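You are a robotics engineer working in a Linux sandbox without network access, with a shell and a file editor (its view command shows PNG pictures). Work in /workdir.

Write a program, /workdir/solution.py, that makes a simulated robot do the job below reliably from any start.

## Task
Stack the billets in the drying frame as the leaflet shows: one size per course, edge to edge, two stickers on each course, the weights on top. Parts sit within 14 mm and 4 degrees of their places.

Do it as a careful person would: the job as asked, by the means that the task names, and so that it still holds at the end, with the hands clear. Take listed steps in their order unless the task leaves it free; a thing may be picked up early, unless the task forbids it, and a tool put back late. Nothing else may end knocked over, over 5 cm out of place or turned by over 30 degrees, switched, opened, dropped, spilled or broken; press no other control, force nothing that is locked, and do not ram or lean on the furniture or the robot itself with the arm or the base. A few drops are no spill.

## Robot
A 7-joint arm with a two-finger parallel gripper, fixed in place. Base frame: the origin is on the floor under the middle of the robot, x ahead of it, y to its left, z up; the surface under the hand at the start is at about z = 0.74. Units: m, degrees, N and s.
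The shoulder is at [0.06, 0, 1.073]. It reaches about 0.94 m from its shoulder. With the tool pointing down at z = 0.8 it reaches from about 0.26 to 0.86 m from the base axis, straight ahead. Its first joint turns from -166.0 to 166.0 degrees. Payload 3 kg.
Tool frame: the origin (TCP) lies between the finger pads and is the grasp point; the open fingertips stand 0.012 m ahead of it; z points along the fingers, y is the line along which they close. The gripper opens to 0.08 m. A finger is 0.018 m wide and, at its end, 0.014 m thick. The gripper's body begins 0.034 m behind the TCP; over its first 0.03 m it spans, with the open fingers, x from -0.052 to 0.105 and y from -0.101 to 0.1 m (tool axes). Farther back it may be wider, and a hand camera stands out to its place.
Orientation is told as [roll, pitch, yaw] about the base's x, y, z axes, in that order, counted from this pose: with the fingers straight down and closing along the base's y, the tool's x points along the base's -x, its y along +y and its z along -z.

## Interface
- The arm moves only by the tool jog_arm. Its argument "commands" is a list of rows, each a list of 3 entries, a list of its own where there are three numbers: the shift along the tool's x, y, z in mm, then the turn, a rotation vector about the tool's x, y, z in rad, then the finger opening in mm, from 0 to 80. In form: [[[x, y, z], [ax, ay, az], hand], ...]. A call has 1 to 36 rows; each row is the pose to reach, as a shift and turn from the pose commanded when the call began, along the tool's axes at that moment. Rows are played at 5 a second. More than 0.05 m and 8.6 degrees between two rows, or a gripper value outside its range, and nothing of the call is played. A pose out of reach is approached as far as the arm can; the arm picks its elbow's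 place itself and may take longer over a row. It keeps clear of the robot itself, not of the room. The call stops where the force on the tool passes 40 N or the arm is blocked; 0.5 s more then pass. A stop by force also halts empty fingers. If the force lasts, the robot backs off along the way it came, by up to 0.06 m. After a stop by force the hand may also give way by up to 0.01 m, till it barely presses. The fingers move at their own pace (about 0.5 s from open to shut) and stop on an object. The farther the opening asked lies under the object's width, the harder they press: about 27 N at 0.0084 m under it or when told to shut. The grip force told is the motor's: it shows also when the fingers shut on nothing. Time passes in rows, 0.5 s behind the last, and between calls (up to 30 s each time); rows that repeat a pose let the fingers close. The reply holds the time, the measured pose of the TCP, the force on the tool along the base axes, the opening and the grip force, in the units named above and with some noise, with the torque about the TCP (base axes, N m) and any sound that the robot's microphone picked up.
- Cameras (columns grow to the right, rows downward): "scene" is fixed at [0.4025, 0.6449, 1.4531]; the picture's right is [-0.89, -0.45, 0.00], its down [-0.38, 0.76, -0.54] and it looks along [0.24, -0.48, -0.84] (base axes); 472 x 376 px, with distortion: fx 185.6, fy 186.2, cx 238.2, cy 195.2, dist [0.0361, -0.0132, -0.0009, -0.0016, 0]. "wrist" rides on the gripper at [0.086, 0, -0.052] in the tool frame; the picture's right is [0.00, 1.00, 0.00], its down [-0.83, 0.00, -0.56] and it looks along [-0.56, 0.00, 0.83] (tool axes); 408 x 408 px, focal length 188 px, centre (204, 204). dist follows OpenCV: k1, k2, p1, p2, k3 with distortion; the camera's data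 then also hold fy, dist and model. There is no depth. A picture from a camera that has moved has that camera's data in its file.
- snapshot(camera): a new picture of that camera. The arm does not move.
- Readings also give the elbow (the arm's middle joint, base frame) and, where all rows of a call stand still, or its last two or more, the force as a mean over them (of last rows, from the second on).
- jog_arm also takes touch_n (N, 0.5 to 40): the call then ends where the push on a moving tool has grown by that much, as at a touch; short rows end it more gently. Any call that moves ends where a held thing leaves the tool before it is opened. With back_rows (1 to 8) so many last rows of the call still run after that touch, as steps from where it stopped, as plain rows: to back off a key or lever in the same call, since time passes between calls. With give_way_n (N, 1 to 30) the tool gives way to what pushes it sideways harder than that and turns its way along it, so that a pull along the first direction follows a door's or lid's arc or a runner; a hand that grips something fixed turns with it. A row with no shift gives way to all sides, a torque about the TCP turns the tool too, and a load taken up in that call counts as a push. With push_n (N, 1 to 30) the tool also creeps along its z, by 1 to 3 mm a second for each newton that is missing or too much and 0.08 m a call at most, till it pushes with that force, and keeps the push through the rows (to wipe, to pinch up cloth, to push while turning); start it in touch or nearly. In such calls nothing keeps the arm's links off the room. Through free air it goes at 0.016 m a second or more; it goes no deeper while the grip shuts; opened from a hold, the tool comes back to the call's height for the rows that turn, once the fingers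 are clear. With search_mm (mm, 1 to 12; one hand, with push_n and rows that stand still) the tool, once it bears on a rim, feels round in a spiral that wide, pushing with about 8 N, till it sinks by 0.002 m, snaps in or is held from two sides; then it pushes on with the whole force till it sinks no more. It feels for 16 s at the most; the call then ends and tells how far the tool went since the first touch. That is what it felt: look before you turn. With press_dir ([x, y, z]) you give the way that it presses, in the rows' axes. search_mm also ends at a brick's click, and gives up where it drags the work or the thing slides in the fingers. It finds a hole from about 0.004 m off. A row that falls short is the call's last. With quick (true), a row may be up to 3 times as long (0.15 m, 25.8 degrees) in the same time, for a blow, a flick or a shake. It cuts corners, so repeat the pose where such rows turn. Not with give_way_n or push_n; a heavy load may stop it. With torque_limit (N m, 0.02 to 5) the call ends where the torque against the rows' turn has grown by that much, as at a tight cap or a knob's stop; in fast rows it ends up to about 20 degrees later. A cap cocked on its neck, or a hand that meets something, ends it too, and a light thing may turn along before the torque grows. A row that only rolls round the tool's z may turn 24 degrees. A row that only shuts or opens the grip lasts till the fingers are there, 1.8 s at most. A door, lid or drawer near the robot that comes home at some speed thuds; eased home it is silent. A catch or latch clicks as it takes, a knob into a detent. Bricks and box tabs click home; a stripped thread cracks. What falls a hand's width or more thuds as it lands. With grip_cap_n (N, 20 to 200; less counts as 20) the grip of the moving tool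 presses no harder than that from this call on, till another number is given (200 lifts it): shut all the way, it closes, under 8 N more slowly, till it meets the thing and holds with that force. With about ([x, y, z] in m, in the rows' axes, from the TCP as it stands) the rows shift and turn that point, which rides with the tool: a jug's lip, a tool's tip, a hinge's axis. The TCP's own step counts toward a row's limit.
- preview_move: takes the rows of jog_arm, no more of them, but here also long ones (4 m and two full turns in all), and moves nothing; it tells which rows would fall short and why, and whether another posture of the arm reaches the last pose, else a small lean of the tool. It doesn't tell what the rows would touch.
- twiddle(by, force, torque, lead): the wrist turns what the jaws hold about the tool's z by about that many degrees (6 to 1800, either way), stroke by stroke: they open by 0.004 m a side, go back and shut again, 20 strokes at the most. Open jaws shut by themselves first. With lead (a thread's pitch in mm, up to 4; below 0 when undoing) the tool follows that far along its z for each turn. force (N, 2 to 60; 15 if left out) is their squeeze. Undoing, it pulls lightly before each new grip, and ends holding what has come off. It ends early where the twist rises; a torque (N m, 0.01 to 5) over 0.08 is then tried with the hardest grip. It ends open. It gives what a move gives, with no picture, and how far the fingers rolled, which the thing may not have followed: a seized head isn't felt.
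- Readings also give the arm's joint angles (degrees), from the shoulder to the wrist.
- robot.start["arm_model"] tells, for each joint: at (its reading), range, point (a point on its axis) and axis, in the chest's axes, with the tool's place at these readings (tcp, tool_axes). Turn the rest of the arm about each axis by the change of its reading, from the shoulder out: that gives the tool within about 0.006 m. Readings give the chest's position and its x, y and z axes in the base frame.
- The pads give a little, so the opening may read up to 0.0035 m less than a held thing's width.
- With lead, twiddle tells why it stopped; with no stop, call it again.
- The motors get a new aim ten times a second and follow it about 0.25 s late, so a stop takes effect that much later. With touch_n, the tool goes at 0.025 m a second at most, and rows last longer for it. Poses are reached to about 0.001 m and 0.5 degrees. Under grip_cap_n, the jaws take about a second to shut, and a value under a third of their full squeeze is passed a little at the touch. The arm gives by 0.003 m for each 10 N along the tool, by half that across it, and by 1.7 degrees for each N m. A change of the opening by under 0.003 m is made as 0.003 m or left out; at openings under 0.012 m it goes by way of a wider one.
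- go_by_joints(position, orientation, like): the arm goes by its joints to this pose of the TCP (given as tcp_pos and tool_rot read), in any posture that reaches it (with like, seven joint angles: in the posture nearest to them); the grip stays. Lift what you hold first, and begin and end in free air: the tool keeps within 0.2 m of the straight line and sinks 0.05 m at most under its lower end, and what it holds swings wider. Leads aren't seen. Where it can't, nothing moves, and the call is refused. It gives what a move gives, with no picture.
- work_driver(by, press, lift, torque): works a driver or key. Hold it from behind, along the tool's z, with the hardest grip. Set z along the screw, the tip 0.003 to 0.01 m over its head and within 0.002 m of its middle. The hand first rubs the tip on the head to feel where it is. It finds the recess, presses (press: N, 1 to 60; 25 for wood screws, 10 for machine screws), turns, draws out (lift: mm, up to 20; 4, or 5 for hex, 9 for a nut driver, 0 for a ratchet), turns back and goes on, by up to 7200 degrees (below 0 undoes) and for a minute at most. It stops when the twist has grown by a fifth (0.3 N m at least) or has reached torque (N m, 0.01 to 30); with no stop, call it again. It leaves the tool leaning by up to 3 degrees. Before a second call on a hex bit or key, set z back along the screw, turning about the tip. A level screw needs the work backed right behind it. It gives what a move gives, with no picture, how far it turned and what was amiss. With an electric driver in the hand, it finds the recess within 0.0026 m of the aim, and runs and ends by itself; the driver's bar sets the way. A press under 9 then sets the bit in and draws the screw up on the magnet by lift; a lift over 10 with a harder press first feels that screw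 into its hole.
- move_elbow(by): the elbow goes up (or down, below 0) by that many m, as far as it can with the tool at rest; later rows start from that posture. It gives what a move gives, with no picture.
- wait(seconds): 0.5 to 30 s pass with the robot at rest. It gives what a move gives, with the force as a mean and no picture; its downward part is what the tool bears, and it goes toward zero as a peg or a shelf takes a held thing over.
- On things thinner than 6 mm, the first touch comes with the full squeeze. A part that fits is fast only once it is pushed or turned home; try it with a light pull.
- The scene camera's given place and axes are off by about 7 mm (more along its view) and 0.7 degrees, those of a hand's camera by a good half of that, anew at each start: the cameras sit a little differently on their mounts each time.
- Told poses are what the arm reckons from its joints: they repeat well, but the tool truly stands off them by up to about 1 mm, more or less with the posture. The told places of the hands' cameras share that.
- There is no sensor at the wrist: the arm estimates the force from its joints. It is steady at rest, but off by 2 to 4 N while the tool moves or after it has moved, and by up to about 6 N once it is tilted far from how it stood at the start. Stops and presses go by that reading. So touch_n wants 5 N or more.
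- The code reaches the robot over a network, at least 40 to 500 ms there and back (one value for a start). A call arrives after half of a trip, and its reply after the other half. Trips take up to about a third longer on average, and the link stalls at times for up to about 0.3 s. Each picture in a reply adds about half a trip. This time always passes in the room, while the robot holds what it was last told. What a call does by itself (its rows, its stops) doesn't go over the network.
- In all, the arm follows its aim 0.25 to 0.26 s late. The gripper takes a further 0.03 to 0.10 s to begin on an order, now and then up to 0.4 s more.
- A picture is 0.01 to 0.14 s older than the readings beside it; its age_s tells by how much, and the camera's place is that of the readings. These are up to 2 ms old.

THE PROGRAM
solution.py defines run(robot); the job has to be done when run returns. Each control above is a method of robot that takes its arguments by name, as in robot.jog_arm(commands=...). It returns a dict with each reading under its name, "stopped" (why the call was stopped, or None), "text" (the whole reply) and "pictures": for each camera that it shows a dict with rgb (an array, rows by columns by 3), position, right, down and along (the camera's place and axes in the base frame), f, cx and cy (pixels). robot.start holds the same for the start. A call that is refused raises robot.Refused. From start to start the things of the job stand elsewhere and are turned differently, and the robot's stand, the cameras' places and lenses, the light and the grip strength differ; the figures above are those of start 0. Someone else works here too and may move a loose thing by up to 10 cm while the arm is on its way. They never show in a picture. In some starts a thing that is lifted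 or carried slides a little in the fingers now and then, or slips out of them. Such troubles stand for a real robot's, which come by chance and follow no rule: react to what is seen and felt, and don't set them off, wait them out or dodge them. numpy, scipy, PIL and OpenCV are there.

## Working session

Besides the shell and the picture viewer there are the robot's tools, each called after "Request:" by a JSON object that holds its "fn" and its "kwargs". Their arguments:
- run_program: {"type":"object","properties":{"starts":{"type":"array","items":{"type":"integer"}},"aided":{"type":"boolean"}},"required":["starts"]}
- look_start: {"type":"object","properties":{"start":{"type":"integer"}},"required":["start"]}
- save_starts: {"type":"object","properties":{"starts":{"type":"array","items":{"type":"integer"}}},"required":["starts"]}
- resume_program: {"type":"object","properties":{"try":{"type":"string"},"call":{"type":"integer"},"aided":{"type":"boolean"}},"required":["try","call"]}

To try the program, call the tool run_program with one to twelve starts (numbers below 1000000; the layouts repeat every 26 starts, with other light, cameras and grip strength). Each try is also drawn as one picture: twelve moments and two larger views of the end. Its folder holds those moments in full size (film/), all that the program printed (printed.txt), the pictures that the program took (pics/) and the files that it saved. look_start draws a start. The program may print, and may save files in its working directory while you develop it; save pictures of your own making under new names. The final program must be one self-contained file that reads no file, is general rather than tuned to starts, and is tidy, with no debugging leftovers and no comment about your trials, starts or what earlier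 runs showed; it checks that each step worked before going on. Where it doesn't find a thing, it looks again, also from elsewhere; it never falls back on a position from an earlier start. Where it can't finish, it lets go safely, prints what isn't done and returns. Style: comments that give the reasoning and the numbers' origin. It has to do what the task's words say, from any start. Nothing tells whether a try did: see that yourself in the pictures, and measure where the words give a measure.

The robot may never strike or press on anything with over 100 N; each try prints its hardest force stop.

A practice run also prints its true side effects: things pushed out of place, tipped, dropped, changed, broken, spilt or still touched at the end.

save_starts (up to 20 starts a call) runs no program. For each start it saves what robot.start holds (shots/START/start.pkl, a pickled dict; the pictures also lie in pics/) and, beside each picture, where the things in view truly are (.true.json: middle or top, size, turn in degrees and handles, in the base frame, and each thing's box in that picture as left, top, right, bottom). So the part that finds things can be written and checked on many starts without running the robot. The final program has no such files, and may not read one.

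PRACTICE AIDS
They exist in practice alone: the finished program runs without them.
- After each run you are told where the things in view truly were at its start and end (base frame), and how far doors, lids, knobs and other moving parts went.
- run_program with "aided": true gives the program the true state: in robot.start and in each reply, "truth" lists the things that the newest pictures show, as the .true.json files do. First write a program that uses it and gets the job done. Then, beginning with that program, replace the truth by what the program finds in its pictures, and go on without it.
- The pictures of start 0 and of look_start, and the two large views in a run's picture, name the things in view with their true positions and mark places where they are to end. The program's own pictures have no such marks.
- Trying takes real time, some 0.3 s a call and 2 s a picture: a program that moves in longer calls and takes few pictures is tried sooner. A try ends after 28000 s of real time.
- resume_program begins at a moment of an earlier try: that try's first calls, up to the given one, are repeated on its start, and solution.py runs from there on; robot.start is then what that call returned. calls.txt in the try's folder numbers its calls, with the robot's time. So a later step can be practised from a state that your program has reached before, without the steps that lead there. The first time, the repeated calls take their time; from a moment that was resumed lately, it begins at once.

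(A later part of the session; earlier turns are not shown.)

Request:
{"fn": "run_program", "kwargs": {"starts": [24,9,0,13,22,16,21,10], "aided": true}}

```text
start 24: the program ran to its end; ended at 2102 s after 1043 calls; force stops 0; side effects: none; picture: runs/041_start24/film.png
truly, at the start (base frame, m): drying frame middle [0.562, 0.1, 0.83], turned -94.0 degrees; short square billet middle [0.475, 0.38, 0.755], turned -88.0 degrees; short square billet middle [0.459, 0.532, 0.755], turned -90.0 degrees; short square billet middle [0.495, -0.162, 0.755], turned -91.0 degrees; short square billet middle [0.489, -0.305, 0.755], turned -90.0 degrees; short square billet middle [0.492, -0.473, 0.755], turned -73.0 degrees; short sticker middle [0.671, 0.431, 0.748], turned 2.0 degrees; short sticker middle [0.68, -0.151, 0.748], turned -1.0 degrees; short narrow billet middle [0.499, 0.465, 0.752], turned -90.0 degrees; short narrow billet middle [0.528, 0.713, 0.752], turned -80.0 degrees; short narrow billet middle [0.472, -0.087, 0.752], turned -88.0 degrees; short narrow billet middle [0.504, -0.368, 0.752], turned -93.0 degrees; short sticker middle [0.725, 0.399, 0.748], turned -5.0 degrees; short sticker middle [0.732, -0.106, 0.748], turned 5.0 degrees; short wide billet middle [0.47, 0.302, 0.749], turned -92.0 degrees; short wide billet middle [0.543, 0.607, 0.749], turned -95.0 degrees
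truly, at the end (base frame, m): drying frame middle [0.562, 0.1, 0.83], turned -94.0 degrees; short square billet middle [0.557, 0.028, 0.785], turned -94.0 degrees; short narrow billet middle [0.559, 0.032, 0.828], turned -94.0 degrees; short wide billet middle [0.565, 0.156, 0.865], turned 86.0 degrees; short wide billet middle [0.564, 0.098, 0.865], turned 86.0 degrees; short wide billet middle [0.561, 0.04, 0.865], turned -94.0 degrees; short sticker middle [0.661, 0.093, 0.882], turned -4.0 degrees; short sticker middle [0.462, 0.107, 0.882], turned -4.0 degrees; steel weight middle [0.661, 0.093, 0.897], turned 86.0 degrees; steel weight middle [0.462, 0.106, 0.897], turned -94.0 degrees
Looking again: the part slipped out of the fingers
Looking again: a weight is not where it was
Looking again: the part slipped out of the fingers
Looking again: the part slipped out of the fingers
The stack is complete.

start 9: the program ran to its end; ended at 2000 s after 1120 calls; force stops 0; side effects: none; picture: runs/041_start9/film.png
truly, at the start (base frame, m): drying frame middle [0.461, -0.246, 0.83], turned -140.0 degrees; short square billet middle [0.602, 0.023, 0.755], turned -134.0 degrees; short square billet middle [0.758, 0.05, 0.755], turned -139.0 degrees; short square billet middle [0.276, -0.428, 0.755], turned -137.0 degrees; short square billet middle [0.13, -0.499, 0.755], turned -133.0 degrees; short square billet middle [-0.01, -0.603, 0.755], turned -126.0 degrees; short sticker middle [0.749, -0.15, 0.748], turned -43.0 degrees; short sticker middle [0.283, -0.755, 0.748], turned -11.0 degrees; short narrow billet middle [0.637, 0.075, 0.752], turned -135.0 degrees; short narrow billet middle [0.817, 0.239, 0.752], turned 45.0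 degrees; short narrow billet middle [0.308, -0.343, 0.752], turned -135.0 degrees; short narrow billet middle [0.077, -0.54, 0.752], turned -135.0 degrees; short sticker middle [0.781, -0.185, 0.748], turned -44.0 degrees; short sticker middle [0.403, -0.569, 0.748], turned -52.0 degrees; short wide billet middle [0.572, -0.073, 0.749], turned -141.0 degrees; short wide billet middle [0.859, 0.095, 0.749], turned 45.0 degrees
truly, at the end (base frame, m): drying frame middle [0.461, -0.246, 0.83], turned -140.0 degrees; short square billet middle [0.461, -0.248, 0.785], turned 40.0 degrees; short square billet middle [0.515, -0.203, 0.785], turned 40.0 degrees; short square billet middle [0.408, -0.293, 0.785], turned 40.0 degrees; short square billet middle [0.435, -0.271, 0.785], turned -140.0 degrees; short square billet middle [0.489, -0.226, 0.785], turned -140.0 degrees; short sticker middle [0.399, -0.168, 0.882], turned -50.0 degrees; short narrow billet middle [0.444, -0.262, 0.828], turned -140.0 degrees; short narrow billet middle [0.478, -0.233, 0.828], turned -140.0 degrees; short narrow billet middle [0.511, -0.204, 0.828], turned -140.0 degrees; short narrow billet middle [0.411, -0.29, 0.828], turned -140.0 degrees; short wide billet middle [0.505, -0.209, 0.865], turned -140.0 degrees; short wide billet middle [0.461, -0.246, 0.865], turned -140.0 degrees; short wide billet middle [0.417, -0.284, 0.865], turned -140.0 degrees; short sticker middle [0.525, -0.323, 0.882], turned -50.0 degrees; short sticker middle [0.398, -0.169, 0.848], turned -50.0 degrees
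Looking again: the part slipped out of the fingers
Looking again: the part slipped out of the fingers
Looking again: the narrow billet lies too close to the frame for this move
Looking again: the wide billet lies too close to the frame for this move
Looking again: the part slipped out of the fingers
The stack is complete.

start 0: the program ran to its end; ended at 2175 s after 1071 calls; force stops 0; side effects: none; picture: runs/041_start0/film.png
truly, at the start (base frame, m): drying frame middle [0.529, 0.06, 0.83], turned -91.0 degrees; short square billet middle [0.404, 0.327, 0.755], turned -94.0 degrees; short square billet middle [0.424, 0.486, 0.755], turned -88.0 degrees; short square billet middle [0.457, -0.205, 0.755], turned -87.0 degrees; short square billet middle [0.439, -0.355, 0.755], turned -90.0 degrees; short square billet middle [0.412, -0.542, 0.755], turned -81.0 degrees; short sticker middle [0.656, 0.343, 0.748], turned 139.0 degrees; short sticker middle [0.63, -0.21, 0.748], turned 1.0 degrees; short narrow billet middle [0.402, 0.405, 0.752], turned -90.0 degrees; short narrow billet middle [0.462, 0.652, 0.752], turned -86.0 degrees; short narrow billet middle [0.436, -0.139, 0.752], turned -88.0 degrees; short narrow billet middle [0.527, -0.416, 0.752], turned -91.0 degrees; short sticker middle [0.691, 0.486, 0.748], turned 93.0 degrees; short sticker middle [0.8, -0.298, 0.748], turned -177.0 degrees; short wide billet middle [0.31, 0.105, 0.749], turned 7.0 degrees; short wide billet middle [0.479, 0.57, 0.749], turned -89.0 degrees
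truly, at the end (base frame, m): drying frame middle [0.529, 0.06, 0.83], turned -91.0 degrees; short square billet middle [0.531, 0.129, 0.785], turned -91.0 degrees; short sticker middle [0.429, 0.062, 0.848], turned 179.0 degrees; short narrow billet middle [0.53, 0.125, 0.828], turned -91.0 degrees; short sticker middle [0.429, 0.062, 0.882], turned 179.0 degrees; short wide billet middle [0.531, 0.117, 0.865], turned -91.0 degrees; short wide billet middle [0.53, 0.059, 0.865], turned 89.0 degrees; short wide billet middle [0.528, 0.001, 0.865], turned -91.0 degrees; short sticker middle [0.626, 0.058, 0.882], turned -1.0 degrees; steel weight middle [0.628, 0.058, 0.897], turned 89.0 degrees; steel weight middle [0.429, 0.061, 0.897], turned -91.0 degrees; leaflet middle [0.929, 0.06, 0.873], turned -90.0 degrees
Looking again: the part slipped out of the fingers
Looking again: the wide billet lies too close to the frame for this move
Looking again: the part slipped out of the fingers
Looking again: the part slipped out of the fingers
Looking again: the part slipped out of the fingers
Looking again: the part slipped out of the fingers
The stack is complete.

start 13: the program ran to its end; ended at 3807 s after 2085 calls; force stops 1, the hardest at 40 N; side effects: none; picture: runs/041_start13/film.png
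truly, at the start (base frame, m): drying frame middle [0.363, 0.309, 0.83], turned -129.0 degrees; short square billet middle [0.181, 0.493, 0.755], turned -46.0 degrees; short square billet middle [0.078, 0.609, 0.755], turned -52.0 degrees; short square billet middle [0.52, 0.11, 0.755], turned 137.0 degrees; short square billet middle [0.644, -0.001, 0.755], turned -51.0 degrees; short square billet middle [0.91, -0.025, 0.755], turned 140.0 degrees; short sticker middle [0.324, 0.64, 0.748], turned 53.0 degrees; short sticker middle [0.79, 0.292, 0.748], turned -142.0 degrees; short narrow billet middle [0.116, 0.532, 0.752], turned 138.0 degrees; short narrow billet middle [-0.039, 0.762, 0.752], turned -58.0 degrees; short narrow billet middle [0.503, 0.182, 0.752], turned -45.0 degrees; short narrow billet middle [0.739, -0.031, 0.752], turned -45.0 degrees; short sticker middle [0.209, 0.822, 0.748], turned 49.0 degrees; short sticker middle [0.575, 0.397, 0.748], turned -141.0 degrees; short wide billet middle [0.245, 0.443, 0.749], turned -48.0 degrees; short wide billet middle [0.024, 0.676, 0.749], turned -41.0 degrees
truly, at the end (base frame, m): drying frame middle [0.363, 0.309, 0.83], turned -129.0 degrees; short square billet middle [0.404, 0.363, 0.785], turned -129.0 degrees; short sticker middle [0.443, 0.247, 0.808], turned -39.0 degrees; short narrow billet middle [0.402, 0.362, 0.828], turned 51.0 degrees; short sticker middle [0.441, 0.248, 0.882], turned -39.0 degrees; short sticker middle [0.443, 0.248, 0.848], turned 141.0 degrees; short wide billet middle [0.362, 0.311, 0.865], turned -130.0 degrees; short wide billet middle [0.399, 0.356, 0.865], turned 50.0 degrees; short wide billet middle [0.325, 0.267, 0.865], turned 50.0 degrees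; short sticker middle [0.289, 0.375, 0.882], turned 143.0 degrees; steel weight middle [0.35, 0.376, 0.886], turned 72.0 degrees; steel weight middle [0.285, 0.372, 0.901], turned 52.0 degrees
Looking again: the part slipped out of the fingers
Looking again: the part slipped out of the fingers
Looking again: the part slipped out of the fingers
Looking again: the weight did not slide down the posts
Looking again: the part slipped out of the fingers
Looking again: the weight did not slide down the posts
Looking again: the weight did not slide down the posts
Looking again: the weight did not slide down the posts
Looking again: the fingers did not close on the weight
Looking again: no weight was found that the hand can get at
Looking again: no weight was found that the hand can get at
Looking again: no weight was found that the hand can get at
Looking again: no weight was found that the hand can get at
Looking again: no weight was found that the hand can get at
Looking again: no weight was found that the hand can get at
Looking again: no weight was found that the hand can get at
Looking again: no weight was found that the hand can get at
Looking again: no weight was found that the hand can get at
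Looking again: no weight was found that the hand can get at
Not done. Still to be stacked: {'weight': 1}

start 22: the program ran to its end; ended at 2306 s after 1137 calls; force stops 0; side effects: none; picture: runs/041_start22/film.png
truly, at the start (base frame, m): drying frame middle [0.39, 0.326, 0.83], turned -41.0 degrees; short square billet middle [0.18, 0.498, 0.755], turned -48.0 degrees; short square billet middle [0.055, 0.6, 0.755], turned -47.0 degrees; short square billet middle [0.541, 0.109, 0.755], turned -45.0 degrees; short square billet middle [0.68, 0.03, 0.755], turned -45.0 degrees; short square billet middle [0.873, -0.024, 0.755], turned 150.0 degrees; short sticker middle [0.336, 0.644, 0.748], turned -129.0 degrees; short sticker middle [0.612, 0.33, 0.748], turned 43.0 degrees; short narrow billet middle [0.135, 0.557, 0.752], turned -49.0 degrees; short narrow billet middle [0.011, 0.788, 0.752], turned -34.0 degrees; short narrow billet middle [0.506, 0.181, 0.752], turned -47.0 degrees; short narrow billet middle [0.776, 0.016, 0.752], turned -46.0 degrees; short sticker middle [0.414, 0.663, 0.748], turned 51.0 degrees; short sticker middle [0.743, 0.286, 0.748], turned 47.0 degrees; short wide billet middle [0.24, 0.45, 0.749], turned -43.0 degrees; short wide billet middle [0.016, 0.658, 0.749], turned -45.0 degrees
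truly, at the end (base frame, m): drying frame middle [0.39, 0.326, 0.83], turned -41.0 degrees; short square billet middle [0.336, 0.374, 0.785], turned -40.0 degrees; short square billet middle [0.444, 0.284, 0.785], turned 140.0 degrees; short narrow billet middle [0.34, 0.372, 0.828], turned -40.0 degrees; short narrow billet middle [0.409, 0.317, 0.828], turned 140.0 degrees; short narrow billet middle [0.441, 0.287, 0.828], turned -40.0 degrees; short narrow billet middle [0.374, 0.344, 0.828], turned -40.0 degrees; short sticker middle [0.325, 0.251, 0.848], turned 49.0 degrees; short sticker middle [0.456, 0.403, 0.848], turned -131.0 degrees; short wide billet middle [0.434, 0.29, 0.865], turned -40.0 degrees; short wide billet middle [0.391, 0.328, 0.865], turned -40.0 degrees; short wide billet middle [0.347, 0.366, 0.865], turned -40.0 degrees; short sticker middle [0.324, 0.252, 0.882], turned -131.0 degrees; short sticker middle [0.455, 0.403, 0.882], turned -130.0 degrees; steel weight middle [0.455, 0.403, 0.897], turned -40.0 degrees; steel weight middle [0.326, 0.25, 0.897], turned -40.0 degrees
Looking again: the part slipped out of the fingers
Looking again: the part slipped out of the fingers
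Looking again: a finger came down on the stack
Looking again: a finger came down on the stack
Looking again: a finger came down on the stack
Looking again: a finger came down on the stack
The stack is complete.

start 16: the program ran to its end; ended at 2194 s after 1023 calls; force stops 0; side effects: none; picture: runs/041_start16/film.png
truly, at the start (base frame, m): drying frame middle [0.458, 0.093, 0.83], turned -180.0 degrees; short square billet middle [0.447, 0.335, 0.755], turned 91.0 degrees; short square billet middle [0.5, 0.485, 0.755], turned -91.0 degrees; short square billet middle [0.514, -0.211, 0.755], turned -89.0 degrees; short square billet middle [0.409, -0.352, 0.755], turned -85.0 degrees; short square billet middle [0.516, -0.551, 0.755], turned -111.0 degrees; short sticker middle [0.635, 0.335, 0.748], turned -169.0 degrees; short sticker middle [0.743, -0.17, 0.748], turned -172.0 degrees; short narrow billet middle [0.42, 0.404, 0.752], turned -87.0 degrees; short narrow billet middle [0.445, 0.638, 0.752], turned -95.0 degrees; short narrow billet middle [0.454, -0.087, 0.752], turned -100.0 degrees; short narrow billet middle [0.431, -0.435, 0.752], turned -91.0 degrees; short sticker middle [0.714, 0.504, 0.748], turned -177.0 degrees; short sticker middle [0.688, -0.21, 0.748], turned 1.0 degrees; short wide billet middle [0.428, 0.264, 0.749], turned -93.0 degrees; short wide billet middle [0.426, 0.554, 0.749], turned -90.0 degrees
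truly, at the end (base frame, m): steel weight middle [0.459, -0.007, 0.897], turned -179.0 degrees
Looking again: a narrow billet is not where it was
Looking again: a weight is not where it was
Looking again: the part slipped out of the fingers
Looking again: the part slipped out of the fingers
The stack is complete.

start 21: the program ran to its end; ended at 5266 s after 2380 calls; force stops 0; side effects: none; picture: runs/041_start21/film.png
truly, at the start (base frame, m): drying frame middle [0.422, 0.356, 0.83], turned -44.0 degrees; short square billet middle [0.179, 0.508, 0.755], turned -45.0 degrees; short square billet middle [0.094, 0.627, 0.755], turned -46.0 degrees; short square billet middle [0.546, 0.123, 0.755], turned -44.0 degrees; short square billet middle [0.649, 0.005, 0.755], turned -39.0 degrees; short square billet middle [0.85, -0.078, 0.755], turned 140.0 degrees; short sticker middle [0.271, 0.713, 0.748], turned 45.0 degrees; short sticker middle [0.745, 0.195, 0.748], turned 52.0 degrees; short narrow billet middle [0.129, 0.561, 0.752], turned -51.0 degrees; short narrow billet middle [-0.065, 0.735, 0.752], turned -57.0 degrees; short narrow billet middle [0.548, 0.239, 0.752], turned -47.0 degrees; short narrow billet middle [0.803, 0.004, 0.752], turned -36.0 degrees; short sticker middle [0.346, 0.716, 0.748], turned 51.0 degrees; short sticker middle [0.708, 0.336, 0.748], turned -129.0 degrees; short wide billet middle [0.215, 0.431, 0.749], turned 134.0 degrees; short wide billet middle [0.038, 0.673, 0.749], turned -47.0 degrees
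truly, at the end (base frame, m): drying frame middle [0.422, 0.356, 0.83], turned -44.0 degrees; short square billet middle [0.395, 0.381, 0.785], turned -44.0 degrees; short square billet middle [0.448, 0.334, 0.785], turned 136.0 degrees; short square billet middle [0.37, 0.405, 0.785], turned -44.0 degrees; short square billet middle [0.422, 0.358, 0.785], turned -44.0 degrees; short square billet middle [0.472, 0.309, 0.785], turned 136.0 degrees; short narrow billet middle [0.376, 0.405, 0.828], turned -44.0 degrees; short narrow billet middle [0.439, 0.343, 0.828], turned -44.0 degrees; short narrow billet middle [0.47, 0.312, 0.828], turned -44.0 degrees; short narrow billet middle [0.407, 0.374, 0.828], turned -44.0 degrees; short wide billet middle [0.465, 0.319, 0.865], turned 136.0 degrees; short wide billet middle [0.424, 0.36, 0.865], turned 136.0 degrees; short wide billet middle [0.381, 0.4, 0.865], turned -45.0 degrees; short sticker middle [0.353, 0.287, 0.882], turned 46.0 degrees; short sticker middle [0.492, 0.43, 0.882], turned -134.0 degrees; steel weight middle [0.637, -0.015, 0.747], turned -137.0 degrees
Looking again: the hand came down on something
Looking again: the part slipped out of the fingers
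Looking again: the hand came down on something
Looking again: the hand came down on something
Looking again: the hand came down on something
Looking again: a sticker is not where it was
Looking again: the hand came down on something
Looking again: a sticker is not where it was
Looking again: a sticker is not where it was
Looking again: the hand came down on something
Looking again: a sticker is not where it was
Looking again: the part slipped out of the fingers
Looking again: the weight did not slide down the posts
Looking again: the weight did not slide down the posts
Looking again: the weight did not slide down the posts
Looking again: the weight did not slide down the posts
Looking again: the weight did not slide down the posts
Looking again: the weight did not slide down the posts
Looking again: the weight did not slide down the posts
Looking again: the weight did not slide down the posts
Looking again: the weight did not slide down the posts
Not done. Still to be stacked: {'weight': 2}

start 10: the program ran to its end; ended at 2596 s after 1398 calls; force stops 0; side effects: none; picture: runs/041_start10/film.png
truly, at the start (base frame, m): drying frame middle [0.518, 0.03, 0.83], turned -89.0 degrees; short square billet middle [0.436, 0.283, 0.755], turned -90.0 degrees; short square billet middle [0.398, 0.427, 0.755], turned -92.0 degrees; short square billet middle [0.46, -0.262, 0.755], turned -89.0 degrees; short square billet middle [0.453, -0.405, 0.755], turned -89.0 degrees; short square billet middle [0.417, -0.581, 0.755], turned -99.0 degrees; short sticker middle [0.635, 0.315, 0.748], turned 5.0 degrees; short sticker middle [0.762, -0.444, 0.748], turned -73.0 degrees; short narrow billet middle [0.451, 0.353, 0.752], turned -94.0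 degrees; short narrow billet middle [0.516, 0.617, 0.752], turned -93.0 degrees; short narrow billet middle [0.473, -0.181, 0.752], turned 88.0 degrees; short narrow billet middle [0.419, -0.476, 0.752], turned -94.0 degrees; short sticker middle [0.696, 0.327, 0.748], turned 0.0 degrees; short sticker middle [0.675, -0.283, 0.748], turned -13.0 degrees; short wide billet middle [0.416, 0.216, 0.749], turned -90.0 degrees; short wide billet middle [0.427, 0.519, 0.749], turned -87.0 degrees
truly, at the end (base frame, m): drying frame middle [0.518, 0.03, 0.83], turned -89.0 degrees; short square billet middle [0.522, -0.037, 0.785], turned -89.0 degrees; short sticker middle [0.416, 0.03, 0.882], turned 1.0 degrees; short narrow billet middle [0.518, -0.033, 0.828], turned 91.0 degrees; short wide billet middle [0.523, -0.026, 0.865], turned -89.0 degrees; short wide billet middle [0.521, 0.032, 0.865], turned -89.0 degrees; short wide billet middle [0.517, 0.09, 0.865], turned -89.0 degrees; short sticker middle [0.617, 0.033, 0.848], turned -179.0 degrees; short sticker middle [0.617, 0.033, 0.882], turned -179.0 degrees; steel weight middle [0.617, 0.032, 0.897], turned -89.0 degrees; steel weight middle [0.417, 0.028, 0.897], turned 91.0 degrees
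Looking again: the part slipped out of the fingers
Looking again: the part slipped out of the fingers
Looking again: no weight was found that the hand can get at
Looking again: no weight was found that the hand can get at
Looking again: no weight was found that the hand can get at
Looking again: no weight was found that the hand can get at
Looking again: no weight was found that the hand can get at
Looking again: no weight was found that the hand can get at
The stack is complete.
```

```bash
cd /workdir && wc -l src/*.py && ls runs | tail -30 && cat dev/build.py
```

```text
   45 src/a_head.py
  162 src/b_geometry.py
  215 src/c_vision.py
  316 src/d_find.py
  238 src/e_arm.py
  179 src/f_bench.py
  276 src/g_plan.py
  375 src/h_work.py
 1806 total
037_start20
037_start3
037_start5
037_start8
037_start9
038_start1
038_start11
038_start14
038_start20
038_start3
038_start5
038_start8
038_start9
039_start0
039_start11
039_start17
039_start20
039_start24
039_start3
039_start8
039_start9
040_start24
041_start0
041_start10
041_start13
041_start16
041_start21
041_start22
041_start24
041_start9
import sys,glob
s=''.join(open(f).read() for f in sorted(glob.glob('/workdir/src/*.py')))
for extra in sys.argv[1:]: s+='\n\n'+open(extra).read()
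open('/workdir/solution.py','w').write(s)
```

```bash
cd /workdir && cat src/h_work.py
```

```text
# ---------------------------------------------------------------------------------- stacking

COURSE_START = -POST_Y + POST[0] / 2 + 0.003  # a course is begun 3 mm from the posts on one side
PATIENCE = 40  # so many moves may pass with no part stacked; a failed one counts as four
FINGER_GAP = 0.018  # a billet is set down this far from its neighbour: a finger and its way to open


class Stacker(Workplace):
    """Carries out the planner's moves."""

    def __init__(self, robot):
        super().__init__(robot)
        self.tried = []  # the poses of all moves so far
        self.taken = None  # the grip by which the held part was picked up
        self.doubts = 0  # how often the picture of a held weight has kept it from being stacked
        self.mapped = False  # whether the loose parts lie where they were last seen or put
        self.settled = False  # whether the top layer lies as it should
        self.shaken = False  # whether a part may have fallen on the stack

    def layer(self, kind):
        """The parts of this kind that lie uppermost in the stack."""
        return list(itertools.takewhile(lambda part: part.kind == kind, self.stack[::-1]))[::-1]

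    def across(self, part, y):
        """The shift across the frame that brings the part's middle to this y."""
        return self.frame.axes[:, 1] * (y - self.frame.local(part.centre)[1])

    def landing(self):
        """Where the next part is set down."""
        place = places(self.frame)[len(self.stack)]
        if place.kind in BILLETS:
            # A course starts at the posts, which leaves room for a finger beside its last billet.
            laid = len(self.layer(place.kind))
            y = COURSE_START + (laid + 0.5) * place.size[1] + (FINGER_GAP if laid else 0)
            return place.shifted(self.across(place, y))
        if place.kind == "sticker":
            # Over a bearer close to the robot the arm cannot fold enough, so the sticker lands farther in.
            inward = self.frame.axes[:, 0] * -np.sign(self.frame.local(place.centre)[0])
            spots = [place.shifted(by * inward) for by in np.arange(0, 0.1, 0.01)]
            return next((spot for spot in spots if Pose(spot.centre, spot.yaw).fold() > 0.195), place)
        return place

    def lower(self, goal):
        """Goes straight down to the goal, by feel from where anything comes near. Returns how far it fell short."""
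        arm = self.arm
        near = self.fixtures() + self.stack
        hand = goal.fingers(arm.finger_gap) + goal.body() + arm.carried(goal)
        free = next((up for up in np.arange(0.035, 0.25, 0.02)
                     if gap([box.shifted(up * UP) for box in hand], near, RISE) > 0.012), 0.25)
        if goal.centre[2] + free < arm.pose.centre[2] - 0.01:
            arm.line(goal.shifted(free * UP))
        elif np.linalg.norm((goal.centre - arm.pose.centre)[:2]) > 0.0007:
            arm.line(goal.at_height(arm.pose.centre[2]))
        # The force reading wanders by up to 4 N as the arm moves, so only a second stop counts.
        for _ in range(2):
            if not arm.feel(goal, force=8, step=0.004):
                return 0
            note(" STOP", (arm.pose.centre - goal.centre) * 1e3, arm.reply["wrist_force"], arm.reply["moment"])  # DEV
        return arm.pose.centre[2] - goal.centre[2]

    def touch_down(self, pose, above):
        """Lowers the hand till it bears on something. Returns whether that is at the pose, or at most so far above.

        Stretched out, the arm gives by 1 mm for each newton, so it aims 11 mm deeper.
        """
        arm = self.arm
        return (self.lower(pose.shifted(above * UP)) < 0.002 and arm.feel(pose.shifted(-0.011 * UP), step=0.0015)
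                and arm.pose.centre[2] > pose.centre[2] - 0.005)

    def lift(self):
        """Goes straight up. The first 30 mm are slow, and end whatever press the arm still holds."""
        arm = self.arm
        if arm.pose.centre[2] < CRUISE - 0.04:
            stopped = arm.jog([arm.pose.shifted(up * UP) for up in (0.004, 0.012, 0.022, 0.03)])
            if stopped:
                raise Trouble(stopped)
        try:
            arm.line(arm.pose.at_height(max(CRUISE, arm.pose.centre[2])))
        except FellShort:
            arm.unwind()

    def locate(self, move, least):
        """The move for its part as it is seen now."""
        others = self.all_but([move.part])
        view = self.look()
        seen, hits = refit([view], move.part, others, (8, 4, 2.5))
        keep("locate", view, move.part, others)  # DEV
        note(" see", (move.part.local(seen.centre) * 1e3)[:2], np.degrees(wrap(seen.yaw - move.part.yaw)), hits)  # DEV
        if hits < least:
            raise Trouble(f"a {move.part.kind} is not where it was")
        self.loose[self.loose.index(move.part)] = seen
        move = move.for_part(seen)
        if move.room(self.fixtures() + self.stack).min() < -0.002:
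            raise Trouble(f"the {seen.kind} lies too close to the frame for this move")
        return move

    def approach(self, move):
        """Brings the hand just over the part. It looks from high up and, as things get moved, again from close by."""
        self.arm.opening = OPEN
        self.travel(move.pose.at_height(CRUISE))
        move = self.locate(move, 0.45 if move.part.propped else 0.6)
        if self.lower(move.pose.shifted(0.08 * UP)):
            raise Trouble("the hand met something over the part")
        return self.locate(move, 0.3)

    def pick(self, move):
        move = self.approach(move)
        arm, width = self.arm, move.part.size[1]
        around = [part for part in self.loose if part is not move.part] + self.stack + self.fixtures()
        arm.set_opening(width + 2 * np.clip(gap(move.pose.fingers(width), around, RISE) / 2, SLACK, 0.008))
        short = self.lower(move.pose)
        if short > grip_depth(move.part) - 0.009:  # less than half a pad is no safe hold
            raise Trouble("the hand came down on something")
        move = move._replace(pose=move.pose.shifted(short * UP))
        arm.set_opening(0)
        note(" grip", arm.finger_gap * 1e3, arm.reply["gripper_force"])  # DEV
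        if not -0.0035 < arm.finger_gap - width < 0.002:
            raise Trouble(f"the fingers did not close on the {move.part.kind}")
        self.loose.remove(move.part)
        arm.take(move.part)
        self.taken = move
        self.lift()
        return move

    def take_over(self, move, fixed):
        """Picks the part up and brings it high over its goal. Returns the pose that sets it down."""
        put = self.pick(move).put(move.goal, fixed + self.loose)
        if not put:
            raise Trouble("the hold does not serve to set the part down")
        self.travel(put.pose.at_height(CRUISE))
        return put.pose

    def let_go(self):
        self.arm.held = None
        self.arm.set_opening(self.arm.finger_gap + 0.005)

    def set_down(self, pose):
        """Lowers the held part till it rests and lets go. It may have slid 13 mm in the grip."""
        if not self.touch_down(pose, 0.013):
            raise Trouble("the part did not come to rest where it should")
        note(" down", (self.arm.pose.centre - pose.centre) * 1e3)  # DEV
        self.let_go()

    def carry(self, move):
        self.set_down(self.take_over(move, self.fixtures() + self.stack))
        self.loose.append(move.goal)
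        self.lift()

    def drag(self, move):
        arm, shift = self.arm, move.shift
        move = self.approach(move)
        arm.set_opening(move.opening)
        if not self.touch_down(move.pose, 0.004):
            raise Trouble(f"the fingers did not meet the {move.part.kind}'s top")
        note(" top", (arm.pose.centre - move.pose.centre) * 1e3)  # DEV
        # The arm's stiffness changes with its reach, so the press is renewed every 40 mm.
        start, legs = arm.pose, int(np.linalg.norm(shift) / 0.04) + 1
        for _ in range(legs):
            arm.bear_down(18 if move.part.kind == "weight" else 9)
            note(" p", arm.reply["wrist_force"][2])  # DEV
            stopped = arm.jog([arm.pose.shifted(shift / legs * k / 6) for k in range(1, 7)])
            sunk = arm.pose.centre[2] < start.centre[2] - 0.004  # the part has rolled, or the tips slid off it
            if stopped or sunk:
                self.mapped = False
                break
        note(" dragged", (arm.pose.centre - start.centre - shift) * 1e3, arm.reply["wrist_force"], arm.reply["stopped"])  # DEV
        self.loose[self.loose.index(move.part)] = move.part.shifted((arm.pose.centre - start.centre) * (1, 1, 0))
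        self.lift()

    def push(self, parts, shift):
        """Shoves the first of these stacked parts, and with it the others, which lie against it."""
        if np.linalg.norm(shift) < 0.002:
            return
        arm, kind = self.arm, parts[0].kind
        moves = list(pushes(parts[0], shift, self.room() + frame_posts(self.frame)))
        if not moves and np.linalg.norm(shift) < 0.01:  # 14 mm are allowed
            return
        if not moves:
            raise Trouble(f"there is no room to push the {kind}")
        move = min(moves, key=lambda move: (sum(move.pose.is_like(pose) for pose in self.tried), move.pose.fold() < 0.215))
        self.tried.append(move.pose)
        arm.opening = move.opening
        self.travel(move.pose.at_height(CRUISE))
        if self.lower(move.pose) > 0.003:
            raise Trouble("a finger came down on the stack")
        # A full course slides at 5 N and the frame at 20 N.
        end = move.pose.shifted(move.shift)
        arm.feel(end, force=12, step=0.002)
        short = (end.centre - arm.pose.centre) @ unit(shift)
        note(" push", short * 1e3, np.array(arm.reply["wrist_force"]) @ unit(shift), bool(arm.reply["stopped"]))  # DEV
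        arm.line(arm.pose.shifted(-0.004 * unit(shift)))
        self.lift()
        if short > 0.003:
            raise Trouble(f"the {kind} would not slide")
        self.stack = [part.shifted(shift) if part in parts else part for part in self.stack]

    def close_course(self, kind):
        """Pushes the last billet up to its neighbour, and a full course to the middle of the frame."""
        course, width = self.layer(kind), SIZES[kind][1]
        self.push(course[-1:], self.across(course[-1], self.frame.local(course[0].centre)[1] + (len(course) - 1) * width))
        if len(course) == dict(LAYERS)[kind]:
            course = self.layer(kind)
            self.push(course, self.across(course[0], (1 - len(course)) / 2 * width))

    def inspect_course(self, kind):
        """Looks at the full course from above, and pushes in a billet that stands out at an end."""
        course, arm = self.layer(kind), self.arm
        arm.opening = OPEN
        # Leaning by 12 degrees and looking along the billets, the camera has both their ends in view.
        poses = [Pose((*self.frame.centre[:2], 1.0), self.frame.yaw + half, np.radians(12)) for half in (0, np.pi)]
        self.travel(min(poses, key=lambda pose: (not pose.reachable(), abs(pose.polar()[3] - np.pi / 4))))
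        view = self.look()
        seen, hits = measure_course(view, course, self.all_but(course))
        keep("course", view, course[0], self.stack); note(" course", hits, [np.round(b.local(a.centre)[:2] * 1e3).astype(int) for a, b in zip(seen, course)]); true(course)  # DEV
        for billet, actual in zip(course, seen):
            along = billet.local(actual.centre)[0]
            if hits > 0.6 and abs(along) > 0.009:  # 14 mm are allowed, and the picture is good to 3
                off = billet.shifted(along * billet.axes[:, 0])
                self.stack[self.stack.index(billet)] = off
                self.push([off], billet.centre - off.centre)

    def settle(self):
        """Brings the top layer from where its parts were set down to where they belong."""
        last = self.stack[-1]
        if last.kind == "sticker":
            self.push([last], places(self.frame)[len(self.stack) - 1].centre - last.centre)
        elif last.kind in BILLETS:
            self.close_course(last.kind)
            if len(self.layer(last.kind)) == dict(LAYERS)[last.kind]:
                self.inspect_course(last.kind)

    def centre_stickers(self):
        """A falling part may have knocked an uncovered sticker aside. Closing fingers draw it back."""
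        arm = self.arm
        for sticker in (part for part in self.stack if part.kind == "sticker"):
            fixed = self.fixtures() + [part for part in self.stack if part is not sticker]
            wide = (grip._replace(opening=OPEN) for grip in grips(sticker, fixed, offsets=[0]))
            grip = next((grip for grip in wide if grip.possible(fixed)), None)
            if grip and gap([sticker.grown(-0.003)], fixed, RISE) > 0:
                arm.opening = OPEN
                self.travel(grip.pose.at_height(CRUISE))
                if self.lower(grip.pose):
                    raise Trouble("a finger came down on the stack")
                arm.set_opening(0)
                gripped = arm.finger_gap
                note(" centred", gripped * 1e3)  # DEV
                self.let_go()
                self.lift()
                if abs(gripped - sticker.size[1]) > 0.0035:
                    raise Trouble("a sticker has been knocked from its place")

    def check_frame(self, view):
        """The frame stands loose on the bench too. The held part hides it in some pictures."""
        arm = self.arm
        others = [part.grown(0.004) for part in arm.carried(arm.pose) + self.stack] + self.loose + self.rims()
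        seen, misses = refit_frame([view], self.frame, others)
        keep("held", view, arm.carried(arm.pose)[0], self.stack); true(arm.carried(arm.pose))  # DEV
        if len(misses) > 30 and (hit_share(misses) < 0.8 or moved(self.frame, seen) > 0.004): note(" frame?", len(misses), hit_share(misses), moved(self.frame, seen) * 1e3)  # DEV
        if len(misses) > 30 and (hit_share(misses) < 0.5 or moved(self.frame, seen) > 0.008):
            raise Trouble("the frame is not where it was")

    def thread(self, pose, weight):
        """Lowers the held weight over its two posts, 30 mm deep with 1.5 mm of play, and lets go."""
        arm = self.arm
        arm.line(pose.shifted(0.045 * UP))
        arm.feel(pose.shifted(-0.005 * UP), force=9, step=0.002)
        for _ in range(2):
            note(" thread", (arm.pose.centre - pose.centre) @ weight.axes * 1e3)  # DEV
            if arm.pose.centre[2] > pose.centre[2] + 0.004:
                arm.jog([arm.pose] * 3, push_n=11, search_mm=6, press_dir=(-UP @ arm.pose.axes).tolist())
        short = arm.pose.centre[2] - pose.centre[2]
        if short > 0.024:
            raise Trouble("the weight's holes did not find the posts")
        self.let_go()
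        if short > 0.004:
            # It hung lower in the grip, or stuck and has slid home now. Shut tips feel for its top.
            self.lift()
            arm.set_opening(0)
            high = self.lower(pose.shifted((grip_depth(self.taken.part) + 0.002) * UP))
            note(" high", short * 1e3, high * 1e3)  # DEV
            if high > 0.003:
                self.lift()
                arm.set_opening(weight.size[1] + 0.016)
                self.lower(pose.shifted(high * UP))
                arm.set_opening(0)
                arm.take(weight.shifted(high * UP))
                raise Trouble("the weight did not slide down the posts")

    def stack_part(self, move):
        arm, landing = self.arm, move.goal
        pose = self.take_over(move, self.fixtures())
        view = self.look()
        self.check_frame(view)
        if landing.kind in BILLETS:
            # Past the post tops it keeps 8 mm farther from them than where it lands.
            inward = -0.008 * np.sign(self.frame.local(landing.centre)[1]) * self.frame.axes[:, 1]
            if self.lower(pose.shifted(inward + 0.028 * UP)):
                raise Trouble("the billet met something over the stack")
        if landing.kind == "weight":
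            # A hole jams on its post at a tilt of 12 degrees, and the search for the posts reaches some
            # 6 mm. If a new grip does not cure it, the picture may mislead, and touch has to decide.
            tilt, off = measure_held(view, *arm.carried(arm.pose))
            if (tilt > np.radians(6) or off > 0.008) and self.doubts < 2:
                self.doubts += 1
                raise Trouble("the weight sits badly in the fingers")
            self.doubts = 0
            self.thread(pose, landing)
        else:
            self.set_down(pose)
        self.stack.append(landing)
        self.settled = False
        self.lift()
        if landing.kind not in BILLETS: keep("placed", self.look(), landing, self.stack); true([landing])  # DEV

    def step(self):
        if self.stack and not self.settled:
            self.settle()
        self.settled = True
        if self.shaken and not any(part.propped for part in self.loose):
            self.centre_stickers()
            self.shaken = False
        landing = self.landing()
        move = Planner(self).next_move(landing, self.tried)
        if not move:
            raise Trouble(f"no {landing.kind} was found that the hand can get at")
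        note(len(self.stack), move.action, move.part.kind[:3], tuple(int(v * 1e3) for v in move.part.centre[:2]), round(np.degrees(move.pose.pitch)), "t%d" % self.arm.reply["clock"])  # DEV
        self.tried.append(move.pose)
        self.mapped = not (move.part.on_side or move.part.propped)
        {"drag": self.drag, "carry": self.carry, "stack": self.stack_part}[move.action](move)

    def free_hand(self):
        """Lifts the hand clear, and puts a held part back where it came from."""
        arm = self.arm
        if not arm.held and arm.finger_gap > arm.opening + 0.003:
            self.let_go()
        self.lift()
        if arm.held:
            self.travel(self.taken.pose.at_height(CRUISE))
            self.lower(self.taken.pose.shifted(-0.002 * UP))
            self.let_go()
            self.lift()
        arm.opening = OPEN

    def work(self):
        """Stacks part by part. After any trouble it frees the hand and maps the bench anew."""
        total, patience = sum(count for _, count in LAYERS), PATIENCE
        while len(self.stack) < total and patience > 0:
            stacked = len(self.stack)
            try:
                if self.mapped:
                    self.step()
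                    patience = PATIENCE if len(self.stack) > stacked else patience - 1
                else:
                    self.free_hand()
                    self.survey()
                    self.mapped = True
            except (Trouble, self.robot.Refused) as trouble:
                print(f"Looking again: {trouble}")
                note("TROUBLE", str(trouble)[:60], self.arm.pose.centre * 1e3, self.arm.reply["wrist_force"], self.arm.reply["clock"], [k[:90] for k in self.arm.reply["text"].split("\n") if "heard" in k or "sound" in k or "reach" in k])  # DEV
                self.mapped, patience = False, patience - 4
                if isinstance(trouble, Slipped):  # half the frame, half a part and a stop's way make 0.3
                    self.shaken |= np.linalg.norm((self.arm.pose.centre - self.frame.centre)[:2]) < 0.3
        if len(self.stack) == total:
            print("The stack is complete.")
            return
        with contextlib.suppress(Trouble, self.robot.Refused):
            self.free_hand()
        left = [kind for kind, count in LAYERS for _ in range(count)][len(self.stack):]
        print("Not done. Still to be stacked:", dict(Counter(left)))


def run(robot):
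    Stacker(robot).work()
```

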